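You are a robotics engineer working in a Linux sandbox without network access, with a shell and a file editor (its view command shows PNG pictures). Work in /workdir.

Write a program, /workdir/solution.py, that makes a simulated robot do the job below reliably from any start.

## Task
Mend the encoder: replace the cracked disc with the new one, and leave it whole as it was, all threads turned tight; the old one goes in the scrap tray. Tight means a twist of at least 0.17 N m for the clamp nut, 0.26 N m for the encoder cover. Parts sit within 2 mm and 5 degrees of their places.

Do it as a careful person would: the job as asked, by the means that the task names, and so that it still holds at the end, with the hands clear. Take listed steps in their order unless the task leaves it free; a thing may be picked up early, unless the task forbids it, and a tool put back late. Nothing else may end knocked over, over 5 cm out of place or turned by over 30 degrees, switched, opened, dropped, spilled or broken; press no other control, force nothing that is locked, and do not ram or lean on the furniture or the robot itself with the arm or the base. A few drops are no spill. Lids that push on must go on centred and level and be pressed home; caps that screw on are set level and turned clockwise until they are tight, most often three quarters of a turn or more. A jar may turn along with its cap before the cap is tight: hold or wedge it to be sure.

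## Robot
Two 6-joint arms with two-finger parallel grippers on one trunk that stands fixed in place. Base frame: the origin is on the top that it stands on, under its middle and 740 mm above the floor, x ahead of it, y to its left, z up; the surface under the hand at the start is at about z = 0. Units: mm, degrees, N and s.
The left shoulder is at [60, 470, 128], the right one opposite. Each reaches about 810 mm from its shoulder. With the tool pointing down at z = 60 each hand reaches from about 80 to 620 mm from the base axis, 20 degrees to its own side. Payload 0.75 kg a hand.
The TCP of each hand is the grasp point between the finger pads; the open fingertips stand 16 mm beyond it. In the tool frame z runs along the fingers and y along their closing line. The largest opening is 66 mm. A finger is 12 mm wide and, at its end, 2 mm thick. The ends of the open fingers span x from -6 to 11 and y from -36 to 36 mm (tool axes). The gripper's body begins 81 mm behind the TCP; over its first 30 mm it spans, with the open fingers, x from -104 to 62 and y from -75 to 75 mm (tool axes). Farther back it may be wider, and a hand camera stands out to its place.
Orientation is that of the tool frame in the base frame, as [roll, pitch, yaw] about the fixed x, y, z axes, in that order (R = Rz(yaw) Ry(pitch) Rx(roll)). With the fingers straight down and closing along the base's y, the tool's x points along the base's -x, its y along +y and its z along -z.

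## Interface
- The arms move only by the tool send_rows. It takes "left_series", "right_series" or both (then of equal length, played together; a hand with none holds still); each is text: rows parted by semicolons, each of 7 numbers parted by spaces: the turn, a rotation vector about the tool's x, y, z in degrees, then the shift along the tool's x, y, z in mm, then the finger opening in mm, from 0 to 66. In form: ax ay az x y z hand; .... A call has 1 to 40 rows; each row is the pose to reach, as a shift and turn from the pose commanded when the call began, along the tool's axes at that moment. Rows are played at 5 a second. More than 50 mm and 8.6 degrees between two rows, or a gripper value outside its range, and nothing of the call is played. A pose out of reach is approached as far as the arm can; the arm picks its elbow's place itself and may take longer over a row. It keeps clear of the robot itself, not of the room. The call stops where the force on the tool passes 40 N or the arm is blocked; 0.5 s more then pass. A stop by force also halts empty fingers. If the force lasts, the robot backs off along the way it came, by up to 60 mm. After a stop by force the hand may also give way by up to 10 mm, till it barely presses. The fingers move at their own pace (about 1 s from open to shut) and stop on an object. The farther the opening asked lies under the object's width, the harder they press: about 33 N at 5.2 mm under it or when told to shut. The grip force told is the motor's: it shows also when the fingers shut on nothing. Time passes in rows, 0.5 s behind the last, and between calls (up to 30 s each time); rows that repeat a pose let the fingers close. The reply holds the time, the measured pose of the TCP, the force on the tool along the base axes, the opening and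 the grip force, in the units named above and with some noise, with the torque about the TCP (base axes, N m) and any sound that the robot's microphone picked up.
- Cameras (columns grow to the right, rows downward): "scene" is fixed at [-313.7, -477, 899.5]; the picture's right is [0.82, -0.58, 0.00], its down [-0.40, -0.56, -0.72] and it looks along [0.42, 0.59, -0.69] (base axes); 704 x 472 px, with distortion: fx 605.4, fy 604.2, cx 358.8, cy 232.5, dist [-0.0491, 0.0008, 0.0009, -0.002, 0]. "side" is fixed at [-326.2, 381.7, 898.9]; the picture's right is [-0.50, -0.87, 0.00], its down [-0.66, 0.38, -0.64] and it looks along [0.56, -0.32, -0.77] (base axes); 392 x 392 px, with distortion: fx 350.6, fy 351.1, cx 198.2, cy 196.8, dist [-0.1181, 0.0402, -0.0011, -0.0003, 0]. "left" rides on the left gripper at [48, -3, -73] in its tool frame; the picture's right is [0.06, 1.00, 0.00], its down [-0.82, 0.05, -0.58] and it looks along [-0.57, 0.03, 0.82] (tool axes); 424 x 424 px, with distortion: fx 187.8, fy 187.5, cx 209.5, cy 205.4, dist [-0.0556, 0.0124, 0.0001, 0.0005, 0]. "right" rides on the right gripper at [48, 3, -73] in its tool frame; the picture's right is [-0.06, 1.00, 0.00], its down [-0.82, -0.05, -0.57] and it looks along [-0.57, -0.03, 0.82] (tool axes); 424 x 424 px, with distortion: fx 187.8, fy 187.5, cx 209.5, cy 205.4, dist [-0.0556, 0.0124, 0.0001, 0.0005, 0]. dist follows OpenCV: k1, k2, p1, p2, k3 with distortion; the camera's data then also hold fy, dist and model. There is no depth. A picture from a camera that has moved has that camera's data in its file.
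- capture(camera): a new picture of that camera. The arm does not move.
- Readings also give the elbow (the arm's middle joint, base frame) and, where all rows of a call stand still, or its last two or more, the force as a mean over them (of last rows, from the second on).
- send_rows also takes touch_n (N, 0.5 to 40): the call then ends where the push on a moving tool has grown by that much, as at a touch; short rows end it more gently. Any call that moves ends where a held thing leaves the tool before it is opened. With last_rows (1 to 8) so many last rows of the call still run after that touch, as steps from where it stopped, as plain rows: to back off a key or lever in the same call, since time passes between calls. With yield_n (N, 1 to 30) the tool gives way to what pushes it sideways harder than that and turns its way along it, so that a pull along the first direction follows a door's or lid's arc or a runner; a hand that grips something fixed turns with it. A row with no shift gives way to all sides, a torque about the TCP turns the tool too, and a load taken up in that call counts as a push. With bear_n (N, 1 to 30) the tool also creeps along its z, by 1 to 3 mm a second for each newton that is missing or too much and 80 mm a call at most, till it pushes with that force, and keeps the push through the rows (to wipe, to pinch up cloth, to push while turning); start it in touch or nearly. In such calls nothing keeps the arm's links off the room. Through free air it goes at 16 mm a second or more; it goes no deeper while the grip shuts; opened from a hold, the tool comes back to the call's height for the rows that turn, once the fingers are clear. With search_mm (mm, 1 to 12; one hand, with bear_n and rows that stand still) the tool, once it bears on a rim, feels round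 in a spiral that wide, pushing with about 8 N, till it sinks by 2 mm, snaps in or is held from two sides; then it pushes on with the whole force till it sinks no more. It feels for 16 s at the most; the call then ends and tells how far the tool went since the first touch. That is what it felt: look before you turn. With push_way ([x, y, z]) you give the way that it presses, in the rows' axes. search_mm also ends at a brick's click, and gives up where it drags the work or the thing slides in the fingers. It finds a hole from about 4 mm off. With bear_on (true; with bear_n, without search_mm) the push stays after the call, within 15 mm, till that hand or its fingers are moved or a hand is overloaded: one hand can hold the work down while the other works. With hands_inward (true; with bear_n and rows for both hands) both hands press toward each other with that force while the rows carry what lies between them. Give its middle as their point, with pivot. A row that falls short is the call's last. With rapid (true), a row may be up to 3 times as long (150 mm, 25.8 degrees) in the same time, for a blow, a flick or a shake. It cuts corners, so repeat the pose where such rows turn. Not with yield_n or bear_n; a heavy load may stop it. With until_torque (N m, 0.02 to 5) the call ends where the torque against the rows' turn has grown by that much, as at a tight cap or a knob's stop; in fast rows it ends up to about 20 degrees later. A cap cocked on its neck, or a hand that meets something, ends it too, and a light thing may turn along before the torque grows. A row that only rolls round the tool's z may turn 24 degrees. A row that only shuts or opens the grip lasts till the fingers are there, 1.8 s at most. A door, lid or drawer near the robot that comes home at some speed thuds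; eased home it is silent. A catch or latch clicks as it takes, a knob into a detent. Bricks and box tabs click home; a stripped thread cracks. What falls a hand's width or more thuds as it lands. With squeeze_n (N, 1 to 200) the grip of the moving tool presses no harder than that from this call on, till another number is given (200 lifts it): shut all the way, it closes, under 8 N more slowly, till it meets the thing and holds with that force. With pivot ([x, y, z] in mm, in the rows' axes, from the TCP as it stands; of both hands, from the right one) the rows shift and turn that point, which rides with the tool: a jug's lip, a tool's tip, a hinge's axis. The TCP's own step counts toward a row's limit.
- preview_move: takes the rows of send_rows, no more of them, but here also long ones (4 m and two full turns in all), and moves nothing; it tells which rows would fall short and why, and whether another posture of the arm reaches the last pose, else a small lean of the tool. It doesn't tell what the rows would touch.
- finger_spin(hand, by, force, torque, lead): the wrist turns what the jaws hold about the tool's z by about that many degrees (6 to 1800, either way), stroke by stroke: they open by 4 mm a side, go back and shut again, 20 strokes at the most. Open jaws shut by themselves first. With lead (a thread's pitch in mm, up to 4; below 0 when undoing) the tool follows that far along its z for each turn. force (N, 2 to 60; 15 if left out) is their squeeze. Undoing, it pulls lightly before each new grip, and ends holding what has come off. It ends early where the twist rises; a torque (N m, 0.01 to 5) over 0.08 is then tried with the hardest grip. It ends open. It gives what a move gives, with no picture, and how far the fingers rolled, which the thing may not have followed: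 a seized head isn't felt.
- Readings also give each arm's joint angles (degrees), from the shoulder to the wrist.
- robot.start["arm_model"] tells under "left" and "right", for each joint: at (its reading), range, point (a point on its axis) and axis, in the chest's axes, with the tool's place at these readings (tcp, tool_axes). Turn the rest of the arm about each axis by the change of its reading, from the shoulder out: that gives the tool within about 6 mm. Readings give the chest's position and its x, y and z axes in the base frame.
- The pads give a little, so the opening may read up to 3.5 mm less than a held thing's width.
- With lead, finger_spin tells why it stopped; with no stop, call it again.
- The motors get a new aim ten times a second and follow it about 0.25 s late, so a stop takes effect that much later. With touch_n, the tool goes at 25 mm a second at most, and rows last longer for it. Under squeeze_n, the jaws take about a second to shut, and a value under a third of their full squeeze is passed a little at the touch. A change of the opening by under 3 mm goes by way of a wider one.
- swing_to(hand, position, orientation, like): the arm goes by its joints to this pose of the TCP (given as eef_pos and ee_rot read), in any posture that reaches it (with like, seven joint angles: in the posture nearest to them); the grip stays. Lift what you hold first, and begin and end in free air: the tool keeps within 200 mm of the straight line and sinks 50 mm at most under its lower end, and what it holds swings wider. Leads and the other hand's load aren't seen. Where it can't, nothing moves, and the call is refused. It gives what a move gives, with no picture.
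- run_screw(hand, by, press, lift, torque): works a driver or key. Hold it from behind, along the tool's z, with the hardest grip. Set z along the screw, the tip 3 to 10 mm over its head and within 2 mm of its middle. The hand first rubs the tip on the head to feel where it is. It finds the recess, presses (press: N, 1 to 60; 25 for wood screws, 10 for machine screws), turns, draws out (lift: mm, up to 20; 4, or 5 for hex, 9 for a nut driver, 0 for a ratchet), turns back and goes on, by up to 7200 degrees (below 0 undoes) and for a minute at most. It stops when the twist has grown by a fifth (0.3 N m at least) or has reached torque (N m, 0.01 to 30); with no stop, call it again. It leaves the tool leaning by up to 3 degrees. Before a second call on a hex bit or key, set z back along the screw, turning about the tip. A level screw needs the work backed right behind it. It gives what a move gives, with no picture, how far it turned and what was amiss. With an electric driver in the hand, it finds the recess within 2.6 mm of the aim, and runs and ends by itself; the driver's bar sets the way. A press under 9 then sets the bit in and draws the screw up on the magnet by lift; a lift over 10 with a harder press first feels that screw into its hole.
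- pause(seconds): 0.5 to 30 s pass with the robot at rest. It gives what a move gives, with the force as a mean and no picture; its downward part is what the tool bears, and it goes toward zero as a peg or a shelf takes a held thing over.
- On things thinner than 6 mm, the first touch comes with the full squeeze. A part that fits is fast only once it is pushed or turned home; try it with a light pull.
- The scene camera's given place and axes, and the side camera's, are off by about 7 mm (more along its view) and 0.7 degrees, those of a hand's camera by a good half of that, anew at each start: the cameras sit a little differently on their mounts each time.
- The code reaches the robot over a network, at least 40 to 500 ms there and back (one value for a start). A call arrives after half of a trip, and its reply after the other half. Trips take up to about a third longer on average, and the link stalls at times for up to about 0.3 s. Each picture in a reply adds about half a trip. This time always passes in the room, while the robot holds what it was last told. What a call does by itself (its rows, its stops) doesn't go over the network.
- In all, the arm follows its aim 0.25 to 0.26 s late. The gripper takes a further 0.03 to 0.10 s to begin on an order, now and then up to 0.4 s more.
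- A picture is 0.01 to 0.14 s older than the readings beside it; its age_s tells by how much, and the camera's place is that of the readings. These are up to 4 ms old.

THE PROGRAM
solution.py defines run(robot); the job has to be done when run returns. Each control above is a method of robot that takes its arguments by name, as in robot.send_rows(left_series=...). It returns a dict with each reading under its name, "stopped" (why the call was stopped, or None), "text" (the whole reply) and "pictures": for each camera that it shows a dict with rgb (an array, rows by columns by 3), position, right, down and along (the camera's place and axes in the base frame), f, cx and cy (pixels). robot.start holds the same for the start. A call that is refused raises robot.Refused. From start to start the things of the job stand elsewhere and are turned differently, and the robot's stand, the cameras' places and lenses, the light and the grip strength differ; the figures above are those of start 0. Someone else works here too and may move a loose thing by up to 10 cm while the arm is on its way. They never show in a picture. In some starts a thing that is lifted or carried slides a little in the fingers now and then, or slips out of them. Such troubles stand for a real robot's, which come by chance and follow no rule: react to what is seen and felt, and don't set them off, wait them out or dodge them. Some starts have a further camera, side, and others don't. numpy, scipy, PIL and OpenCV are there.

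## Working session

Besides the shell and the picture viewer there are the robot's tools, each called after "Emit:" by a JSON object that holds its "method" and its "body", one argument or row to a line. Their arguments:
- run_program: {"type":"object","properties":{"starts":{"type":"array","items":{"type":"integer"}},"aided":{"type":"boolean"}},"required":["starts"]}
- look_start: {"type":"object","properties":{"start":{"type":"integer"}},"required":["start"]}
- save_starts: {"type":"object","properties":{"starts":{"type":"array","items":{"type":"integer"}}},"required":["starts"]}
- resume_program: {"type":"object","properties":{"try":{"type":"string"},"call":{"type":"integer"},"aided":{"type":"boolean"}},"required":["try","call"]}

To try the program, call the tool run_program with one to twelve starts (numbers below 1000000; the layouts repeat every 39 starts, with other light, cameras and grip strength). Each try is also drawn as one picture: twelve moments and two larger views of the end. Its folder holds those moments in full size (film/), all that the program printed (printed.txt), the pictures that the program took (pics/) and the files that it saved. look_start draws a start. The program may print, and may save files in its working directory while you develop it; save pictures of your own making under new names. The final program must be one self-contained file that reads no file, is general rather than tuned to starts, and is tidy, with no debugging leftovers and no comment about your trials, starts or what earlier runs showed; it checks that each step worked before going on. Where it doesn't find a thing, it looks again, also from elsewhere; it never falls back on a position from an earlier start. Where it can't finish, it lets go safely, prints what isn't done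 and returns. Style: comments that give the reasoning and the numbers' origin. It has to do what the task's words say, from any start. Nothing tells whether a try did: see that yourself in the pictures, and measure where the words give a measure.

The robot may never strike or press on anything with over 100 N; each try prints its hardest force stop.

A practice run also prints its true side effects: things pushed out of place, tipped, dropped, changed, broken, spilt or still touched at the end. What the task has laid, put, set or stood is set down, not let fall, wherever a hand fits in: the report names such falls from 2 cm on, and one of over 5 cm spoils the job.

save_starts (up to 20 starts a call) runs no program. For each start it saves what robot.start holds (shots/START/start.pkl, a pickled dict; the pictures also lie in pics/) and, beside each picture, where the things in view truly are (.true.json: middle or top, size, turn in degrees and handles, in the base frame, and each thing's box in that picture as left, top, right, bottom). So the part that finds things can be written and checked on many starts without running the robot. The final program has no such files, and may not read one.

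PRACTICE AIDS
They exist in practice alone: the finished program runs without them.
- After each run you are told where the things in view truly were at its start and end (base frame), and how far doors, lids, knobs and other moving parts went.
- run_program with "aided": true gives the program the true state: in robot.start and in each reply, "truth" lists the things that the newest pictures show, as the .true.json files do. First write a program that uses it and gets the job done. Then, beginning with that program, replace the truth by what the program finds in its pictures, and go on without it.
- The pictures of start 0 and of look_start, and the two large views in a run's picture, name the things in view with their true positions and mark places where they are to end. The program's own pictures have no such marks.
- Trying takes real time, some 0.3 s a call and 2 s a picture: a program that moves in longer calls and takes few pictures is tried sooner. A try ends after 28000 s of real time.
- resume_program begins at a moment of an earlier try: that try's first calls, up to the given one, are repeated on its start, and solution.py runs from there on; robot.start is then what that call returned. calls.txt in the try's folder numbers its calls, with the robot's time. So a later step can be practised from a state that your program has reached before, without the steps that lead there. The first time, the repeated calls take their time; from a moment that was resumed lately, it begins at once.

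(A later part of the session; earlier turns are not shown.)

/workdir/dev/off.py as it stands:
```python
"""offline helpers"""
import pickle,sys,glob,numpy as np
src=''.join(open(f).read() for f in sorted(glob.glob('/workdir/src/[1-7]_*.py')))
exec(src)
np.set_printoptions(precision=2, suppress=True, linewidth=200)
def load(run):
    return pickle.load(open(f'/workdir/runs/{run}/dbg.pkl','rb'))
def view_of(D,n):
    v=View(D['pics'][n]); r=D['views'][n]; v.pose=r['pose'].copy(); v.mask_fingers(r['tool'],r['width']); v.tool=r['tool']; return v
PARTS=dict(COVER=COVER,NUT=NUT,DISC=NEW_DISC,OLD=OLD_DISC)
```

```bash
cd /workdir; ls; wc -l src/*; cat src/7_job.py
```

```text
dev
pics
runs
shots
solution.py
src
start0
   91 src/1_geometry.py
  194 src/2_shapes.py
  185 src/3_vision.py
  106 src/4_table.py
  317 src/5_arm.py
  332 src/6_scene.py
  433 src/7_job.py
 1658 total
# --------------------------------------------------------------------- job

STROKE = 300      # of the wrist's 350 degrees
TRAY_REACH = 566  # the tool still points down there when a disc is over the rim


def raised(tool, by):
    """The tool drawn back along its fingers."""
    return tool @ shift(z=-by)


class Job:
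    def __init__(self, robot):
        self.robot = robot
        self.arm = Arm(robot)
        self.scene = Scene(self.arm)
        self.failed_rolls = []  # the wrist's roll at each mishap of the present step

    def tool_for(self, frame, roll, hold):
        """The tool's pose for a part at `frame` that is held as in `hold`."""
        # The part is round, so the tool may go round its axis, to the nearest to upright.
        upright = self.scene.over(frame[:2, 3], 0, roll)
        return untwisted(frame, upright @ hold) @ inv(hold)

    def best_roll(self, part, frame, *holds):
        """A roll of the wrist that keeps the hand clear in these holds; None if none does."""
        tools = {roll: [self.tool_for(frame, roll, hold) for hold in holds]
                 for roll in range(-160, 161, 10)}
        gaps = {roll: min(self.scene.clearance(tool, part) for tool in tools[roll])
                for roll in tools}

        def cost(roll):
            # A gap of 12 mm is ample. Beyond that, the less roll the better, and
            # the more nearly level the two fingertips are.
            failures = sum(abs(roll - failed) < 25 for failed in self.failed_rolls)
            return (abs(roll) / 30 + 5 * failures - min(gaps[roll], 12)
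                    + 20 * abs(tools[roll][0][2, 1]))

        for roll in sorted(tools, key=cost):
            if gaps[roll] > 0 and all(abs(tool[2, 1]) < 0.28  # the sine of 16 degrees
                                      and self.arm.reaches(raised(tool, HOVER), tool)
                                      for tool in tools[roll]):
                return roll
        return None

    def surround(self, part, roll, hold, see):
        """Bring the open fingers round a part, which `see` finds in a view."""
        arm = self.arm
        for _ in range(4):
            goal = self.tool_for(see(arm.look(), part), roll, hold)
            miss = (inv(goal) @ arm.tool)[:3, 3]
            if norm(miss) < 8:
                return arm.move(goal, within=1.2)
            if norm(miss[:2]) > 3:  # line up above it first
                arm.move(raised(arm.tool, max(0, HOVER + miss[2])))
                arm.move(raised(goal, HOVER), within=2)
            arm.lower(goal)
            if arm.tool[2, 3] - goal[2, 3] > 6:
                raise Trouble(f"the fingers met something on their way to the {part.name}")
        raise Trouble(f"the hand doesn't settle round the {part.name}")

    def surround_fitted(self, part, roll):
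        arm, scene = self.arm, self.scene
        goal = self.tool_for(scene.encoder @ shift(z=scene.fitted[part]), roll, nominal_hold(part))
        arm.open(part.opening)
        if norm(goal[:3, 3] - arm.tool[:3, 3]) > 8:
            arm.travel(raised(goal, HOVER))
        elif abs(roll - arm.roll_now) > 8:
            arm.roll(roll - arm.roll_now)
        self.surround(part, roll, nominal_hold(part), scene.see_fitted)

    def grip_fitted(self, part):
        try:
            self.arm.close_on(part)
        except Trouble:
            self.scene.lose(part)
            raise

    def lift(self, part, hold):
        """Draw the gripped part straight up, and see how it is held."""
        arm, scene = self.arm, self.scene
        clear = part.entry + 10 - scene.fitted[part] if part in scene.fitted else 25
        scene.in_hand = scene.gripped = hold
        scene.lying[part] = arm.tool @ scene.in_hand
        scene.fitted.pop(part, None)
        if arm.go(shift(z=clear) @ arm.tool, pace=8):
            raise Trouble(f"the {part.name} caught on something")
        arm.move(arm.overhead(arm.tool))
        scene.see_held(arm.look())

    def unscrew(self, part):
        """Turn a part off its thread, and end holding it."""
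        arm, scene = self.arm, self.scene
        rise = part.pitch * STROKE / 360
        for _ in range(int((part.loose - part.seat) / rise) + 5):
            self.surround_fitted(part, -STROKE / 2)
            self.grip_fitted(part)
            arm.roll(STROKE, rise)
            scene.fitted[part] = min(scene.fitted[part] + rise, part.loose)
            if scene.fitted[part] > part.loose - 1:
                # The arm is soft: on a thread that still holds, this is a light pull.
                before = arm.tool
                arm.go(raised(before, 5), pace=4)
                if arm.tool[2, 3] - before[2, 3] > 2:
                    return
                arm.go(raised(arm.tool, -4), pace=4)
        raise Trouble(f"the {part.name} doesn't come off its thread")

    def pick_up(self, part, holds):
        """Take a part from the table, in the first of these holds that has room."""
        arm, scene = self.arm, self.scene
        for hold in holds:
            roll = self.best_roll(part, scene.lying[part], hold)
            if roll is not None:
                arm.travel(raised(self.tool_for(scene.lying[part], roll, hold), HOVER))
                self.surround(part, roll, hold, scene.see_lying)
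                arm.close_on(part)
                return self.lift(part, hold)
        self.drag(part)
        raise Trouble(f"the {part.name} had to be drawn into the open")

    def drag(self, part):
        """Draw a part 40 mm toward a free place, with the shut fingertips pressed on its rim."""
        arm, scene = self.arm, self.scene
        frame = scene.lying[part]
        radius, *ends = max(part.shape.solids)
        rim = np.array([apply(frame @ turn(z=angle), (radius - 4, 0, z))
                        for z in ends for angle in range(0, 360, 15)])
        ways = sorted((place - frame[:2, 3] for place in scene.free_places(part)), key=norm)
        arm.open(0)
        for way, lean in product(unit(np.array(ways[:4])), (0, 12, -12, 24, -24)):
            # A high point on the leading side, so that the part is pulled and not pushed.
            point = shift(*rim[(rim @ (*way, 3)).argmax()])
            hold = shift(PAD_MIDDLE, 0, TIP) @ turn(y=lean) @ FLIP
            roll = self.best_roll(part, point, hold)
            if roll is not None:
                break
        else:
            raise Trouble(f"the hand can't get at the {part.name}")
        tool = self.tool_for(point, roll, hold)
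        arm.open(part.opening)
        arm.travel(raised(tool, HOVER))
        tool = shift(*(scene.see_lying(arm.look(), part) - frame)[:3, 3]) @ tool
        arm.open(0)
        arm.move(raised(tool, 12), within=1.5)
        arm.lower(tool, beyond=5)
        arm.go(raised(arm.tool, -1.5))  # the soft arm makes about 8 N of that
        arm.go(shift(*40 * way) @ arm.tool, pace=4, bear_n=6)
        arm.go(raised(arm.tool, HOVER), pace=15)
        scene.lying[part] = shift(*40 * way) @ scene.lying[part]

    def turn_up(self, part):
        """Turn a toppled part back: the hand leans one way to take it, the other to set it down."""
        # Where it lies low it is gripped near the tips, for these must stay off the table.
        waist = apply(self.scene.lying[part], (0, 0, part.waist))[2] - self.scene.table
        out = shift(PAD_MIDDLE, 0, np.clip(17 - waist, 0, 9))
        # Beyond these swings the cover's skirt is in the way, or the nut can't be laid down.
        most = 90 if part is COVER else 135
        self.pick_up(part, [out @ swung(part, nominal_hold(part), way * swing)
                            for swing in range(30, most + 1, 15) for way in (-1, 1)])
        self.set_aside(part)

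    def gather(self, part):
        """Take a loose part by its usual grip. If it has toppled, stand it up first."""
        # A leaning disc needs a leaning hand, or else one that grips it askew.
        holds = [swung(part, nominal_hold(part), swing) for swing in (0, -7, 7, -14, 14)]
        for _ in range(6):
            try:
                if tilt(self.scene.lying[part]) < 45:
                    return self.pick_up(part, holds)
                self.turn_up(part)
            except Misjudged:
                self.back_off()  # and plan anew, by the close look
                self.arm.open(part.opening)
        raise Trouble(f"the {part.name} doesn't come to stand upright")

    def fetch(self, part):
        """Get a part into the hand, from the encoder or from the table."""
        arm, scene = self.arm, self.scene
        if arm.holding is part:
            return
        if part not in scene.fitted:
            arm.open(part.opening)
            scene.find(part)
        if part not in scene.fitted:  # the search may have found it back on the axis
            return self.gather(part)
        if part.threaded:
            self.unscrew(part)
        else:
            self.surround_fitted(part, 0)
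            self.grip_fitted(part)
        self.lift(part, nominal_hold(part))

    def let_go(self, part):
        """Open, and draw back far enough to see the part whole."""
        self.arm.open(part.opening)
        self.arm.go(raised(self.arm.tool, HOVER), pace=15)

    def set_down(self, part, frame, roll, rest=0):
        """Lower the held part till it stands at this pose, or `rest` degrees short of it."""
        arm, scene = self.arm, self.scene
        floor = part.shape.lowest(frame)

        def goal():
            tool = self.tool_for(frame, roll, swung(part, scene.in_hand, -rest))
            return shift(z=floor - part.shape.lowest(tool @ scene.in_hand)) @ tool

        arm.travel(shift(z=HOVER) @ goal())
        scene.see_held(arm.look())
        arm.move(shift(z=HOVER) @ goal(), within=3)
        arm.lower(goal(), beyond=15)  # the table's height is known to 6 mm or so
        if arm.tool[2, 3] - goal()[2, 3] > 10:
            scene.see_held(arm.look())
        if arm.tool[2, 3] - goal()[2, 3] > 10:
            scene.bare &= norm(GRID - frame[:2, 3], axis=2) > part.radius
            raise Trouble(f"something lies where the {part.name} was to go")
        standing = arm.tool @ scene.in_hand
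        scene.lying[part] = standing if abs(rest) > 45 else shift(*standing[:2, 3], floor)
        self.let_go(part)
        scene.see_lying(arm.look(), part)

    def set_aside(self, part):
        """Set the held part on a free place, as nearly upright as the hand can lean."""
        scene = self.scene
        swing = swing_of(scene.in_hand)
        way, places = np.sign(swing), scene.free_places(part)
        # The cover rights itself from up to 58 degrees, the nut from 30. Failing that, the
        # nut is laid on its side, so that the hand can take it again from the other side.
        most = min(abs(swing), 40 if part is COVER else 16)
        for rest in [*np.arange(0, most + 1, 8)] + [90, 105] * (part is NUT):
            holds = [swung(part, scene.in_hand, -way * rest)]
            if rest > 45:
                holds.append(swung(part, scene.in_hand, -swing - way * 40))
            for place in places:
                frame = shift(*place, scene.table)
                roll = self.best_roll(part, frame, *holds)
                if roll is not None:
                    return self.set_down(part, frame, roll, way * rest)
        raise Trouble(f"there is no room for the {part.name}")

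    def put_on(self, part):
        """Bring the held part over the encoder's axis, slide it down and let go."""
        arm, scene = self.arm, self.scene
        roll = STROKE / 2 if part.threaded else 0

        def tool_at(height):
            return self.tool_for(scene.encoder @ shift(z=height), roll, scene.in_hand)

        def see_foot():
            """Where the part's foot is on the encoder, with both seen in one picture."""
            view = arm.look()
            scene.see_encoder(view)
            seen = scene.see_held(view)
            return (inv(scene.encoder) @ arm.tool @ scene.in_hand)[:3, 3], seen

        def slid_on():
            # On the shaft's tip the nut stands 4 mm too high, and would fall off.
            foot, _ = see_foot()
            return foot[2] < part.loose + 2.2 and norm(foot[:2]) < 2

        if scene.held_loosely():
            raise Trouble(f"the {part.name} has slid in the fingers")
        arm.travel(tool_at(part.entry + HOVER))
        for gap, within in (HOVER, 4), (15, 2), (5, 0.8):
            for _ in range(4):
                arm.move(tool_at(part.entry + gap), within)
                foot, seen = see_foot()
                if scene.held_loosely():
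                    raise Trouble(f"the {part.name} has slid in the fingers")
                if seen and norm(foot[:2]) < within + 0.3:
                    break
            if norm(foot[:2]) > within + 2 or not seen:
                raise Trouble(f"the {part.name} doesn't line up with the encoder")
        arm.lower(tool_at(part.loose), beyond=5)
        if not slid_on():  # it stands on an edge, or jams
            arm.feel_down()
            if not slid_on():
                raise Trouble(f"the {part.name} didn't slide on")
        scene.fitted[part] = part.loose
        del scene.lying[part]
        arm.open(part.opening)

    def screw_home(self, part):
        """Run a part down its thread until it meets its seat."""
        arm, scene = self.arm, self.scene
        sink, binding = part.pitch * STROKE / 360, 0
        for _ in range(int((part.loose - part.seat) / sink) + 6):
            self.surround_fitted(part, STROKE / 2)
            self.grip_fitted(part)
            # Aiming 3 mm too low pushes with 7 N, so that the thread catches.
            push = 3 if scene.fitted[part] > part.loose - 1.5 else 0
            reply = arm.roll(-STROKE, -sink - push, until_torque=0.15)
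            # Running free, thread and wrist together show 0.12 N m at most.
            resisted = reply["stopped"] or reply["left_moment"][2] > 0.18
            if resisted and scene.fitted[part] - sink < part.seat + 0.8:
                return
            scene.fitted[part] = max(scene.fitted[part] - sink, part.seat)
            binding = binding + 1 if resisted else 0
            if binding > 1:
                break
        self.unscrew(part)
        self.lift(part, nominal_hold(part))
        raise Trouble(f"the {part.name} doesn't run down its thread")

    def tighten(self, part):
        """Turn a seated part on in small steps; returns the twist reached (N m)."""
        arm = self.arm

        def step():
            return arm.roll(-4, rest=3)["left_moment"][2]

        # The wrist's friction shows as a torque too: measure it with open fingers.
        self.surround_fitted(part, 90)
        friction = np.mean([step() for _ in range(4)][1:])
        self.grip_fitted(part)
        # Single readings scatter by 0.04 N m, hence the mean of three. The aim is half
        # as much again as the mark; the pads creep on the nut, so that takes many steps.
        twists, reached = [], 0.0
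        while len(twists) < 20 and reached < 1.5 * part.tight:
            twists.append(step() - friction)
            reached = max(reached, sum(twists[-3:]) / 3)
        return reached

    # The steps. Each can be begun again after a mishap.

    def get_ready(self):
        arm = self.arm
        park_right_arm(self.robot)
        arm.move(shift(z=max(0, LOOKOUT_HEIGHT - arm.tool[2, 3])) @ arm.tool)
        for tool in self.scene.lookouts():
            arm.travel(tool)
            if arm.find_mount():
                return self.scene.survey()
        raise Trouble("the hand camera doesn't show the fingers")

    def take_off(self, part):
        self.fetch(part)
        self.set_aside(part)

    def scrap(self, part):
        arm, scene = self.arm, self.scene
        self.fetch(part)
        scene.find_tray()
        # The disc has 22 mm of room or more each way, so it may stop 15 mm short
        # of the tray's middle. Beyond that, the tool leans out to reach.
        out = scene.tray - arm.base
        place = scene.tray - unit(out) * np.clip(norm(out) - TRAY_REACH, 0, 15)
        for lean in 0, 8, 16, 24:
            frame = (shift(*place, scene.table + 4 + part.radius * np.sin(np.radians(lean)))
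                     @ turn(*lean * np.cross((*unit(out), 0), (0, 0, 1))))
            roll = self.best_roll(part, frame, scene.in_hand)
            if roll is not None:
                break
        else:
            raise Trouble("the hand can't get into the tray")
        self.set_down(part, frame, roll)
        # The tray is loose too. Within 35 mm of its middle, the disc is inside the rim.
        scene.find_tray()
        if norm(scene.lying[part][:2, 3] - scene.tray) > 35:
            raise Trouble(f"the {part.name} isn't in the tray")

    def fit(self, part):
        arm, scene = self.arm, self.scene
        if part not in scene.fitted:
            self.fetch(part)
            self.put_on(part)
        if part.threaded:
            self.screw_home(part)
            twist = self.tighten(part)
            print(f"The {part.name} is turned to {twist:.2f} N m.")
            if twist < part.tight:
                raise Trouble(f"the {part.name} isn't tight")
        # With the open fingers still round the part, its height shows to 0.5 mm.
        arm.open(part.opening)
        for _ in range(4):
            if scene.measure_height(arm.look(), part, FAIR_MATCH):
                break
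            arm.roll(-np.copysign(70, arm.roll_now))  # glare goes with the way of looking
        else:
            scene.lose(part)
            raise Trouble(f"the {part.name} doesn't show on the encoder")
        if abs(scene.fitted[part] - part.seat) > 1.8:
            self.fetch(part)
            raise Trouble(f"the {part.name} wasn't on its seat")
        self.let_go(part)

    def back_off(self):
        """Get clear above the work; only a part that is off the encoder stays held."""
        arm = self.arm
        if arm.holding is None or arm.holding in self.scene.fitted:
            arm.open(max(arm.opening, min(arm.width + 16, 66)))
        if arm.tool[2, 3] < TRAVEL_HEIGHT - 10:
            arm.go(shift(z=HOVER) @ arm.tool, pace=15)
            arm.go(arm.overhead(arm.tool))

    def attempt(self, step, *parts):
        """Try a step a few times, getting clear after each mishap; True if it worked."""
        self.failed_rolls = []
        for number in range(8):
            try:
                if number:
                    self.back_off()
                if self.arm.holding and (number % 2 == 0 or self.scene.held_loosely()):
                    self.set_aside(self.arm.holding)  # a new grip may do better
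                step(*parts)
                return True
            except (Trouble, self.robot.Refused) as trouble:
                print(f"Mishap: {trouble}.")
                self.failed_rolls.append(self.arm.roll_now)
        return False

    def withdraw(self):
        """End with an empty hand, well above the work."""
        self.back_off()
        if self.arm.holding:
            self.set_aside(self.arm.holding)
        self.arm.travel(self.scene.lookouts()[0])


def run(robot):
    job = Job(robot)
    steps = [("find the things", job.get_ready),
             ("take off the cover", job.take_off, COVER),
             ("take off the clamp nut", job.take_off, NUT),
             ("scrap the old disc", job.scrap, OLD_DISC),
             ("fit the new disc", job.fit, NEW_DISC),
             ("screw on the clamp nut", job.fit, NUT),
             ("screw on the cover", job.fit, COVER)]
    while steps and job.attempt(*steps[0][1:]):
        del steps[0]
    if not job.attempt(job.withdraw):
        steps.append(("get the hand clear",))
    print(f"Not done: {', '.join(step[0] for step in steps)}." if steps else "Done.")
```

```bash
cd /workdir; cat dev/tail.py; cat dev/mk.sh; cat dev/res.py; cat dev/s1.py; cat dev/ed.py
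```

```text
# ======================= development tail =======================
import os, pickle, sys, time, traceback
np.set_printoptions(precision=2, suppress=True, linewidth=220)
_LOG = []
_N = dict(call=0, pic=0, t=0.0)
_TRUTH = {}
_JOB = []
def log(*a):
    _LOG.append(' '.join(str(x) for x in a))
_names = {id(HOUSING): 'HOUS', id(COVER_SHAPE): 'COVER', id(NUT_SHAPE): 'NUT', id(NEW_DISC_SHAPE): 'DISC', id(OLD_DISC_SHAPE): 'OLD', id(CLOSED_ENCODER): 'CLOSED'}
_locate = locate
_FITS = []
def locate(view, shape, guesses, span, doubt, axes=np.eye(3), covered_by=()):
    frame, match = _locate(view, shape, guesses, span, doubt, axes, covered_by)
    name = _names.get(id(shape)) or {NUT_SHAPE.rings: 'NUT', COVER_SHAPE.rings: 'COVER', NEW_DISC_SHAPE.rings: 'DISC', OLD_DISC_SHAPE.rings: 'OLD'}.get(shape.rings, 'FING')
    log(f"   fit p{_N['pic']} {sys._getframe(1).f_code.co_name} {name} m={match:.2f} at", frame[:3, 3], 'd', (frame[:3, 3] - guesses[0][:3, 3]) @ axes, 'rot', rotvec(frame[:3, :3] @ guesses[0][:3, :3].T) @ axes, f'tilt {tilt(frame):.1f}')
    try:
        e, px, _ = seen_edges(view, shape, frame, covered_by, 4)
        px = px[sample(view.open, px) > .5]
        _FITS.append(dict(pic=view.number if hasattr(view, 'number') else _N['pic'], name=name, match=match, px=px, frame=frame, cam=view.pose.copy(), who=sys._getframe(1).f_code.co_name, guess=guesses[0]))
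    except Exception as ex:
        pass
    return frame, match
_look = Arm.look
def look(self):
    v = _look(self); v.number = _N['pic']
    _VIEWS[_N['pic']] = dict(pose=v.pose.copy(), tool=self.tool, width=self.width, joints=self.joints)
    return v
_VIEWS = {}
_PICS = {}
Arm.look = look
class Spy:
    def __init__(s, robot):
        s._r = robot; s.start = robot.start; s.Refused = robot.Refused
    def __getattr__(s, name):
        f = getattr(s._r, name)
        def g(**kw):
            _N['call'] += 1
            r = f(**kw)
            who = '/'.join(sys._getframe(k).f_code.co_name for k in (4, 3, 2) if k < len(traceback.extract_stack()))
            t = r.get('truth')
            if t:
                for x in (t['things'] if isinstance(t, dict) else t):
                    if any(k in x['name'] for k in ('disc', 'clamp nut', 'encoder cover', 'scrap tray')) and 'centre' in x and (x['name'] not in _TRUTH or norm(np.subtract(x['centre'], _TRUTH[x['name']]['centre'])) > .9 or x['yaw'] != _TRUTH[x['name']]['yaw']):
                        log('   truth', x['name'], x.get('centre'), 'tilt', x.get('tilt'), 'yaw', x.get('yaw'))
                    _TRUTH[x['name']] = x
            if name == 'capture':
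                _N['pic'] += 1
                _PICS[_N['pic']] = r['pictures'][kw['camera']]
            elif name == 'preview_move':
                if 'fall short' in r['text']: log(f"c{_N['call']} preview", r['text'][:160].replace('\n', ' '))
            else:
                _N['t'] = r.get('time')
                extra = [l for l in r['text'].split('\n') if not l.startswith(('left_', 'right_', 'chest', 'time', 'left joints allow', 'truth'))]
                ser = kw.get('left_series', '')
                log(f"c{_N['call']} t{r.get('time')} {who} n{ser.count(';') + 1} [{ser.split(';')[-1]}]", {k: v for k, v in kw.items() if 'series' not in k} or '', r.get('left_eef_pos'), 'q6', r['left_joint angles'][6], 'F', r.get('left_contact_force'), 'Mz', r['left_moment'][2], 'w', r.get('left_gripper_width'), r.get('left_gripper_force'), r.get('stopped') or '', [x[:150] for x in extra] or '')
            return r
        return g
_move = Arm.move
def move(self, goal, within=6.0):
    n = _N['call']; _move(self, goal, within)
    m = inv(goal) @ self.tool
    if _N['call'] > n: log('      move miss', m[:3, 3], f'tilt {tilt(m):.2f} within', within)
Arm.move = move
_PARTS = {p.name: p for p in (COVER, NUT, OLD_DISC, NEW_DISC)}
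_SNAP = {}
def _snap(job):
    import copy
    a = {k: v for k, v in job.arm.__dict__.items() if k != 'robot'}; a['holding'] = a['holding'] and a['holding'].name
    s = {k: v for k, v in job.scene.__dict__.items() if k != 'arm'}
    for k in 'fitted', 'lying': s[k] = {p.name: v for p, v in s[k].items()}
    s['bare'] = None if s['bare'] is None else np.packbits(s['bare'])
    _SNAP[_N['call']] = copy.deepcopy((a, s))
def _restore(robot, state):
    a, s = state; job = Job.__new__(Job); job.robot = robot; job.failed_rolls = []
    job.arm = Arm.__new__(Arm); job.arm.__dict__.update(a); job.arm.robot = robot; job.arm.push = 0; job.arm.holding = _PARTS.get(a['holding'])
    job.scene = Scene(job.arm); job.scene.__dict__.update(s)
    for k in 'fitted', 'lying': setattr(job.scene, k, {_PARTS[p]: v for p, v in s[k].items()})
    job.scene.bare = np.unpackbits(s['bare'])[:GRID[..., 0].size].reshape(GRID.shape[:2]).astype(bool)
    return job
for _k in ('drag', 'pick_up', 'turn_up', 'set_aside', 'fetch', 'set_down', 'put_on', 'screw_home', 'tighten', 'unscrew', 'lift', 'get_ready', 'scrap', 'back_off'):
    def _wrap(k, f):
        def g(self, *a):
            log(f'=== {k}', *[x.name if isinstance(x, Part) else (x[:3, 3] if isinstance(x, np.ndarray) else '' if isinstance(x, list) else x) for x in a], f"(call {_N['call']})")
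            if not _JOB: _JOB.append(self)
            _snap(self)
            return f(self, *a)
        return g
    if hasattr(Job, _k): setattr(Job, _k, _wrap(_k, getattr(Job, _k)))
_sf = Scene.measure_height
def measure_height(self, view, part, *a):
    r = _sf(self, view, part, *a); log(f'      height {part.name} {self.fitted[part]:.2f}', r); return r
Scene.measure_height = measure_height
_sh = Scene.see_held
def see_held(self, view, *a):
    n, k = len(_LOG), len(_FITS); r = _sh(self, view, *a)
    fs = _FITS[k:]; ms = ' '.join(f"{f['match']:.2f}" for f in fs); del _LOG[n:]
    if fs: _FITS[k:] = [min(fs, key=lambda f: norm(f['frame'] - self.arm.tool @ self.in_hand))]
    log(f"      in hand p{_N['pic']} {self.arm.holding.name}", r, self.in_hand[:3, 3], rotvec(untwisted(self.in_hand @ FLIP, np.eye(4))[:3, :3]), ms); return r
Scene.see_held = see_held
_sp = Scene.spot
def spot(self, view, part, *a):
    n, k = len(_LOG), len(_FITS); r = _sp(self, view, part, *a)
    fs = sorted(_FITS[k:], key=lambda f: -f['match']); del _LOG[n:]; _FITS[k:] = fs[:2]
    log(f"   spot p{getattr(view, 'number', '?')} {part.name}", r[0] is not None and (f'{r[1]:.2f}', r[0][:3, 3], r[0][:3, 2]), [(round(f['match'], 2), int(tilt(f['frame'])), f['frame'][:2, 3].round()) for f in fs[:4]]); return r
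Scene.spot = spot
_sl = Scene.see_lying
def see_lying(self, view, part):
    n, k = len(_LOG), len(_FITS)
    try:
        return _sl(self, view, part)
    finally:
        fs = sorted(_FITS[k + 1:], key=lambda f: -f['match']); del _LOG[n + 1:]; _FITS[k + 1:] = fs[:1]
        if fs: log('      others', [(round(f['match'], 2), int(tilt(f['frame'])), f['frame'][:2, 3].round()) for f in fs[:3]])
Scene.see_lying = see_lying
_sv = Scene.survey
def survey(self):
    _sv(self); log('   offsets', self.arm.offsets, 'stand', self.stand[:3, 3], 'leaflet', None if self.leaflet is None else (self.leaflet[:3, 3], heading(self.leaflet[:, 0])), 'tray', self.tray, 'carrier', self.carrier, 'lying', {p.name: f[:3, 3] for p, f in self.lying.items()})
Scene.survey = survey
_ft = Scene.find_tray
def find_tray(self):
    _ft(self); log('   tray', self.tray)
Scene.find_tray = find_tray
_print = print
def print(*a):
    log('>>>', *a); _print(*a)
_run = run
def run(robot):
    t = time.process_time()
    try:
        _run(Spy(robot))
    except Exception:
        print(traceback.format_exc()[-900:])
    finally:
        _print('calls', _N['call'], 'pics', _N['pic'], 'time', _N['t'], 'cpu', round(time.process_time() - t))
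        open('log.txt', 'w').write('\n'.join(_LOG) + '\n')
        j = _JOB[0] if _JOB else None
        pickle.dump(dict(snap=_SNAP, fits=_FITS, views=_VIEWS, pics=_PICS, start=robot.start, bare=j and j.scene.bare, mount=j and j.arm.mount, offsets=j and j.arm.offsets), open('dbg.pkl', 'wb'))
#!/bin/bash
cd /workdir
if [ "$1" = final ]; then cat src/[1-7]_*.py > solution.py; else cat src/[1-7]_*.py dev/tail.py $1 > solution.py; fi
python -c "import ast;ast.parse(open('solution.py').read())" && python -m pyflakes solution.py 2>/dev/null; wc -l solution.py
"""res.py 'RUN:CALL:python statements using job' ... : build a solution that goes on from whichever snapshot fits"""
import sys,pickle,base64,zlib,subprocess
S=[]
for arg in sys.argv[1:]:
    run,call,body=arg.split(':',2)
    D=pickle.load(open(f'/workdir/runs/{run}/dbg.pkl','rb'))
    if int(call) not in D['snap']: sys.exit(run+str(sorted(D['snap'])))
    S.append((D['snap'][int(call)],body))
b=base64.b64encode(zlib.compress(pickle.dumps(S))).decode()
open('/workdir/dev/x_res.py','w').write(f'''
import base64, zlib
def _run(robot):
    q = np.array(robot._r.pause(seconds=0.5)["left_joint angles"])[JOINTS]
    state, body = min(pickle.loads(zlib.decompress(base64.b64decode("{b}"))), key=lambda s: norm(s[0][0]['joints'] - q))
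    job = _restore(robot, state); arm, scene = job.arm, job.scene
    _JOB.append(job)
    exec(body, globals(), locals())
''')
subprocess.run(['/workdir/dev/mk.sh','dev/x_res.py'])
exec(open('/workdir/dev/off.py').read())
import re,copy,functools
load=functools.lru_cache(1)(load)
cv2.setNumThreads(1)
_P={p.name:p for p in (COVER,NUT,OLD_DISC,NEW_DISC)}
def restore(state):
    a,s=copy.deepcopy(state); arm=Arm.__new__(Arm); arm.__dict__.update(a); arm.holding=None
    sc=Scene(arm); sc.__dict__.update(s)
    for k in 'fitted','lying': setattr(sc,k,{_P[p]:v for p,v in s[k].items()})
    return sc
def one(job):
    run,n,name,call,tr=job
    D=load(run)
    if call not in D["snap"]: return None
    sc=restore(D['snap'][call]); part=_P[name]; sc.lying.pop(part,None); sc.fitted.pop(part,None)
    if n not in D['views']: return None
    v=view_of(D,n); f,m=sc.spot(v,part)
    if f is None: return run,n,name,0,None,None,None
    return run,n,name,round(m,2),int(tilt(f)),part.middle(f)[:2].round(),None if tr is None else round(norm(part.middle(f)[:2]-tr[:2]))
jobs=[]
for run in sys.argv[1:]:
    call=0; T={}; L=open(f'/workdir/runs/{run}/log.txt').read().split('\n')
    for l in L:
        m=re.match(r'=== .*call (\d+)',l)
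        if m: call=int(m[1])
        m=re.match(r'\s+truth (.*) \[(.*)\] tilt',l)
        if m: T[m[1].replace('encoder ','').replace('cracked','old')]=np.array(eval(m[2]))
        m=re.match(r'\s+spot p(\d+) (clamp nut|cover|old disc|new disc)',l)
        if m and m[2]!='new disc': jobs.append((run,int(m[1]),m[2],call,T.get(m[2])))
import collections
cnt=collections.Counter(); J=[]
for q in jobs:
    cnt[q[0],q[2]]+=1
    if cnt[q[0],q[2]]<=12 and q[4] is not None: J.append(q)
jobs=J; print(len(jobs),file=sys.stderr)
from multiprocessing import Pool
with Pool(2) as p:
    for r in p.imap(one,jobs,4):
        if r: print(*r,flush=True)
def sub(path, old, new):
    s=open(path).read(); assert s.count(old)==1,(path,old,s.count(old)); open(path,'w').write(s.replace(old,new))
def between(path, a, b, new):
    s=open(path).read(); i=s.index(a); j=s.index(b,i); open(path,'w').write(s[:i]+new+s[j:])
g='src/1_geometry.py'; h='src/2_shapes.py'; v='src/3_vision.py'; t='src/4_table.py'; a='src/5_arm.py'; c='src/6_scene.py'; j='src/7_job.py'
```

```bash
cd /workdir; cat src/1_geometry.py src/2_shapes.py
```

```text
"""Replace the cracked code disc of the angle encoder, with the left arm.

The cover and the clamp nut are unscrewed and set aside, the old disc goes into
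the scrap tray, the new one onto the shaft, and nut and cover are screwed tight.

The arm's readings are millimetres and degrees off, and the bores forgive about
2 mm. So each step is steered by the hand camera: outlines of known size are
fitted to the edges in its pictures, which gives the pose of the encoder, of a
part on the table, and of a part between the fingers.

Lengths are in mm, angles in degrees, poses are 4 x 4 matrices in the base
frame. A part's own frame has its origin in the middle of its foot, z up.
"""
from dataclasses import dataclass, replace
from itertools import product

import cv2
import numpy as np
from numpy.linalg import inv, norm
from scipy.optimize import least_squares
from scipy.spatial.transform import Rotation


class Trouble(Exception):
    """A step did not come out as it should."""


class Misjudged(Trouble):
    """A close look shows that a part lies otherwise than it seemed to from afar."""


# ---------------------------------------------------------------- geometry

def pose(place=(0, 0, 0), axes=np.eye(3)):
    result = np.eye(4)
    result[:3, :3], result[:3, 3] = axes, place
    return result


def rotation(vector):
    return Rotation.from_rotvec(vector, degrees=True).as_matrix()


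def rotvec(axes):
    return Rotation.from_matrix(axes).as_rotvec(degrees=True)


def shift(x=0.0, y=0.0, z=0.0):
    return pose((x, y, z))


def turn(x=0.0, y=0.0, z=0.0):
    return pose(axes=rotation((x, y, z)))


def apply(frame, points):
    return np.asarray(points, float) @ frame[:3, :3].T + frame[:3, 3]


def unit(vectors):
    return vectors / np.maximum(norm(vectors, axis=-1, keepdims=True), 1e-9)


def heading(vector):
    return np.degrees(np.arctan2(vector[1], vector[0]))


def tilt(frame):
    """The angle between a frame's z and that of the frame it is given in."""
    return np.degrees(np.arccos(np.clip(frame[2, 2], -1, 1)))


def untwisted(frame, like):
    """A round part's frame, spun about its own z to lie closest to `like`."""
    between = frame[:3, :3].T @ like[:3, :3]
    return frame @ turn(z=heading([between[0, 0] + between[1, 1],
                                   between[1, 0] - between[0, 1]]))


def read_pose(reply, hand):
    axes = Rotation.from_euler("xyz", reply[hand + "_ee_rot"], degrees=True)
    return pose(reply[hand + "_eef_pos"], axes.as_matrix())


def as_series(steps, opening):
    """Poses relative to the start of a call, as the text that the arm takes."""
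    return ";".join(" ".join(f"{value:.3f}" for value in
                             (*rotvec(step[:3, :3]), *step[:3, 3], opening))
                    for step in steps)


# ------------------------------------------------------------------ shapes

# An edge is looked for in one of two layers of a picture: its brightness, or
# red less blue, in which the orange cover and the brass nut stand out.
LIGHT, WARM = 0, 1


@dataclass(frozen=True)
class Shape:
    """A thing's edges, and the cylinders of it that hide what lies behind.

    Each edge ends with its layer and a sign: +1 where the layer is higher on
    the inner side, -1 where it is lower, 0 where that depends on the light.
    """
    solids: tuple = ()  # radius, foot, top
    rings: tuple = ()   # radius, height, ...
    walls: tuple = ()   # radius, foot, top, ...: a cylinder's two sides as seen
    lines: tuple = ()   # one end, other end, outward direction, ...
    plain: bool = False  # whether to leave out colour edges with the thing itself behind them

    def carrying(self, other, height):
        """This shape with a round one standing on its axis."""
        return Shape(
            self.solids + tuple((r, a + height, b + height) for r, a, b in other.solids),
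            self.rings + tuple((r, z + height, *rest) for r, z, *rest in other.rings),
            self.walls + tuple((r, a + height, b + height, *rest)
                               for r, a, b, *rest in other.walls),
            self.lines)

    def lowest(self, frame):
        """The height of its lowest point at this pose."""
        return frame[2, 3] + min(z * frame[2, 2] - radius * norm(frame[2, :2])
                                 for radius, *ends in self.solids for z in ends)

    def hides(self, points, eye, margin):
        """Which lines of sight pass through the solids, grown by `margin`."""
        sight = eye - points
        rise = np.where(abs(sight[:, 2]) < 1e-6, 1e-6, sight[:, 2])
        nearest = -(points[:, :2] * sight[:, :2]).sum(1) / ((sight[:, :2] ** 2).sum(1) + 1e-9)
        hidden = np.zeros(len(points), bool)
        for radius, foot, top in self.solids:
            ends = (np.array([[foot - margin], [top + margin]]) - points[:, 2]) / rise
            first, last = np.clip(np.sort(ends, 0), 0, 1)
            at = points + np.clip(nearest, first, last)[:, None] * sight
            hidden |= (last > first) & (norm(at[:, :2], axis=1) < radius + margin)
        return hidden

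    def outline(self, eye, gap):
        """Points `gap` apart on the edges that `eye` sees.

        Columns: place (3), along the edge (3), outward (3), layer, sign.
        """
        rows = []

        def add(points, along, outward, *kind):
            rows.append(np.hstack([points] + [np.broadcast_to(v, (len(points), np.shape(v)[-1]))
                                              for v in (along, outward, kind)]))

        def add_line(a, b, outward, *kind):
            a, b = np.array(a, float), np.array(b, float)
            seen_length = norm(np.cross(b - a, unit(eye - a)))
            add(np.linspace(a, b, int(seen_length / gap) + 3)[1:-1], unit(b - a), outward, *kind)

        for radius, z, *kind in self.rings:
            angles = np.linspace(0, 2 * np.pi, max(16, int(2 * np.pi * radius / gap)), False)
            outward = np.c_[np.cos(angles), np.sin(angles), 0 * angles]
            add(radius * outward + (0, 0, z), np.cross((0, 0, 1), outward), outward, *kind)
        for radius, foot, top, *kind in self.walls:
            if norm(eye[:2]) > 1.1 * radius:
                spread = np.degrees(np.arccos(radius / norm(eye[:2])))
                for angle in heading(eye) - spread, heading(eye) + spread:
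                    outward = rotation((0, 0, angle))[:, 0]
                    add_line(radius * outward + (0, 0, foot), radius * outward + (0, 0, top),
                             outward, *kind)
        for line in self.lines:
            add_line(*line)
        edges = np.vstack(rows)
        if self.plain:
            beyond = edges[:, :3] + edges[:, 6:9] + 100 * unit(edges[:, :3] - eye)
            edges = edges[(edges[:, 9] != WARM) | ~self.hides(beyond, eye, -0.2)]
        return edges[~self.hides(edges[:, :3], eye, -0.2)]


# The sizes below are measured on the things themselves, from pictures taken
# all round them; the cover's 79 mm and the disc's 60 mm set the scale.
PLATE = 62.2  # half the side of the encoder's base plate
HOUSING = Shape(  # plate, black body with its lip, bright flange
    solids=((48.9, 5.7, 44.7), (49.9, 40, 44.7), (42.8, 44.7, 53.5)),
    rings=((48.9, 5.7, LIGHT, -1), (49.9, 44.7, LIGHT, -1),
           (42.8, 44.7, LIGHT, 1), (42.8, 53.5, LIGHT, 1)),
    walls=((48.9, 5.7, 40, LIGHT, -1),),
    lines=tuple((*apply(turn(z=side), [(PLATE, -PLATE, 5.7), (PLATE, PLATE, 5.7), (1, 0, 0)]),
                 LIGHT, 1) for side in (0, 90, 180, 270)))
BOARD = Shape(solids=((35, 53.5, 63), (4, 63, 100)))  # cover's thread with the board, shaft
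ARM_FOOT = Shape(solids=((104, 0, 10),))  # an eight-sided plate
COVER_SHAPE = Shape(  # skirt and knob
    solids=((39.5, 0, 25.8), (23.7, 25.8, 56)),
    rings=((39.5, 0.3, WARM, 1), (39.5, 25.8, WARM, 1), (23.7, 56, WARM, 1)),
    walls=((39.5, 0, 25.8, WARM, 1), (23.7, 25.8, 56, WARM, 1)))
NUT_SHAPE = Shape(  # knurled head on a narrow collar, and both ends of the bore
    solids=((7, 0, 8.2), (12, 8.2, 19)),
    rings=((12, 19, WARM, 1), (12, 8.2, WARM, 1), (4.55, 19, LIGHT, -1),
           (7, 0, WARM, 1), (4.55, 0, LIGHT, -1)),
    walls=((12, 8.2, 19, WARM, 1), (7, 0, 8.2, WARM, 1)))
NEW_DISC_SHAPE = Shape(  # white rim, both ends of the dark slits, hub and bore
    solids=((30, 0, 3), (10.5, 3, 16)),
    rings=((30, 3, LIGHT, 1), (28.8, 3, LIGHT, -1), (22.4, 3, LIGHT, 1),
           (10.5, 16, LIGHT, 0), (4.5, 16, LIGHT, -1)))
OLD_DISC_SHAPE = Shape(  # the same, but brown round its grey hub
    solids=NEW_DISC_SHAPE.solids,
    rings=((30, 3, WARM, 0), (22.4, 3, WARM, 1), (10.5, 3, WARM, -1),
           (10.5, 16, LIGHT, 0), (4.5, 16, LIGHT, -1)))

# A finger's outline as its camera sees it, in tool axes, with y counted from
# the pad: up the front ridge, the two corners of the tip, up the back edge.
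FINGER = np.array([(12.65, 12.0, -8.1), (8.0, 2.0, 15.6), (8.0, 0.1, 15.6),
                   (-1.7, 0.0, 15.1), (-18.2, 4.5, -28.9)])
TIP = 15.5  # how far the tips stand beyond the TCP
PAD_MIDDLE = 3.0  # the tips' middle lies this far off the roll axis, along x


def finger_corners(opening):
    return [(FINGER + (0, opening / 2, 0)) * (1, side, 1) for side in (1, -1)]


def finger_shape(opening):
    lines = []
    for corners in finger_corners(opening):
        inward = (0, -np.sign(corners[0, 1]), 0)
        lines += [(corners[0], corners[1], (1, 0, 0), LIGHT, -1),
                  (corners[2], corners[3], inward, LIGHT, -1),
                  (corners[3], corners[4], inward, LIGHT, -1)]
    return Shape(lines=tuple(lines))


@dataclass(frozen=True)
class Part:
    name: str
    shape: Shape
    width: float        # across the place where it is gripped
    grip: float         # the TCP's height over its foot when it is gripped
    waist: float        # the height over its foot at which the pads then press
    seat: float         # its foot's height over the table when it is home
    entry: float        # its foot's height where it first meets shaft or thread
    loose: float        # its foot's height when it has slid on as far as it goes
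    pitch: float = 0.0
    tight: float = 0.0  # N m, from the task
    warm: bool = True   # orange, brass or brown, as against white
    rests: tuple = ()   # the tilts at which it can lie when it has toppled

    @property
    def threaded(self):
        return self.pitch > 0

    @property
    def radius(self):
        return max(radius for radius, _, _ in self.shape.solids)

    @property
    def height(self):
        return max(top for _, _, top in self.shape.solids)

    @property
    def opening(self):
        """Leaves 8 mm of air a side, and keeps the tips within a disc's rim."""
        return min(self.width + 16, 66)

    def middle(self, frame):
        return apply(frame, (0, 0, self.height / 2))

    def resting_poses(self, place, table):
        """The ways in which it can lie on the table with its middle at this place."""
        poses = []
        for angle in (0, *self.rests):
            # Bearings so close that its edges lie within 3 mm of one of them.
            count = max(1, int(self.radius * np.sin(np.radians(angle))))
            for bearing in np.arange(count) * 360 / count:
                frame = shift(*place) @ turn(z=bearing) @ turn(y=angle) @ shift(z=-self.height / 2)
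                poses.append(shift(z=table - self.shape.lowest(frame)) @ frame)
        return poses


# The grips leave the tips 7 mm over the cover's shoulder, 3 mm over the nut's
# foot and 3 mm over a disc's face, so that they drag on nothing.
# Toppled, a part lies on its wide cylinder, on the edges of both, or on its head.
COVER = Part("cover", COVER_SHAPE, 47.4, 48.5, 44.5, 54, 62, 58.7,
             pitch=1.5, tight=0.26, rests=(90, 117.6, 180))
NUT = Part("clamp nut", NUT_SHAPE, 24, 18.5, 13.6, 84, 98, 91.7,
           pitch=1.25, tight=0.17, rests=(58.6, 90, 180))
OLD_DISC = Part("old disc", OLD_DISC_SHAPE, 21, 21.5, 11, 68, 98, 68)
NEW_DISC = Part("new disc", NEW_DISC_SHAPE, 21, 21.5, 11, 68, 98, 68, warm=False)
CLOSED_ENCODER = HOUSING.carrying(COVER_SHAPE, COVER.seat)
```

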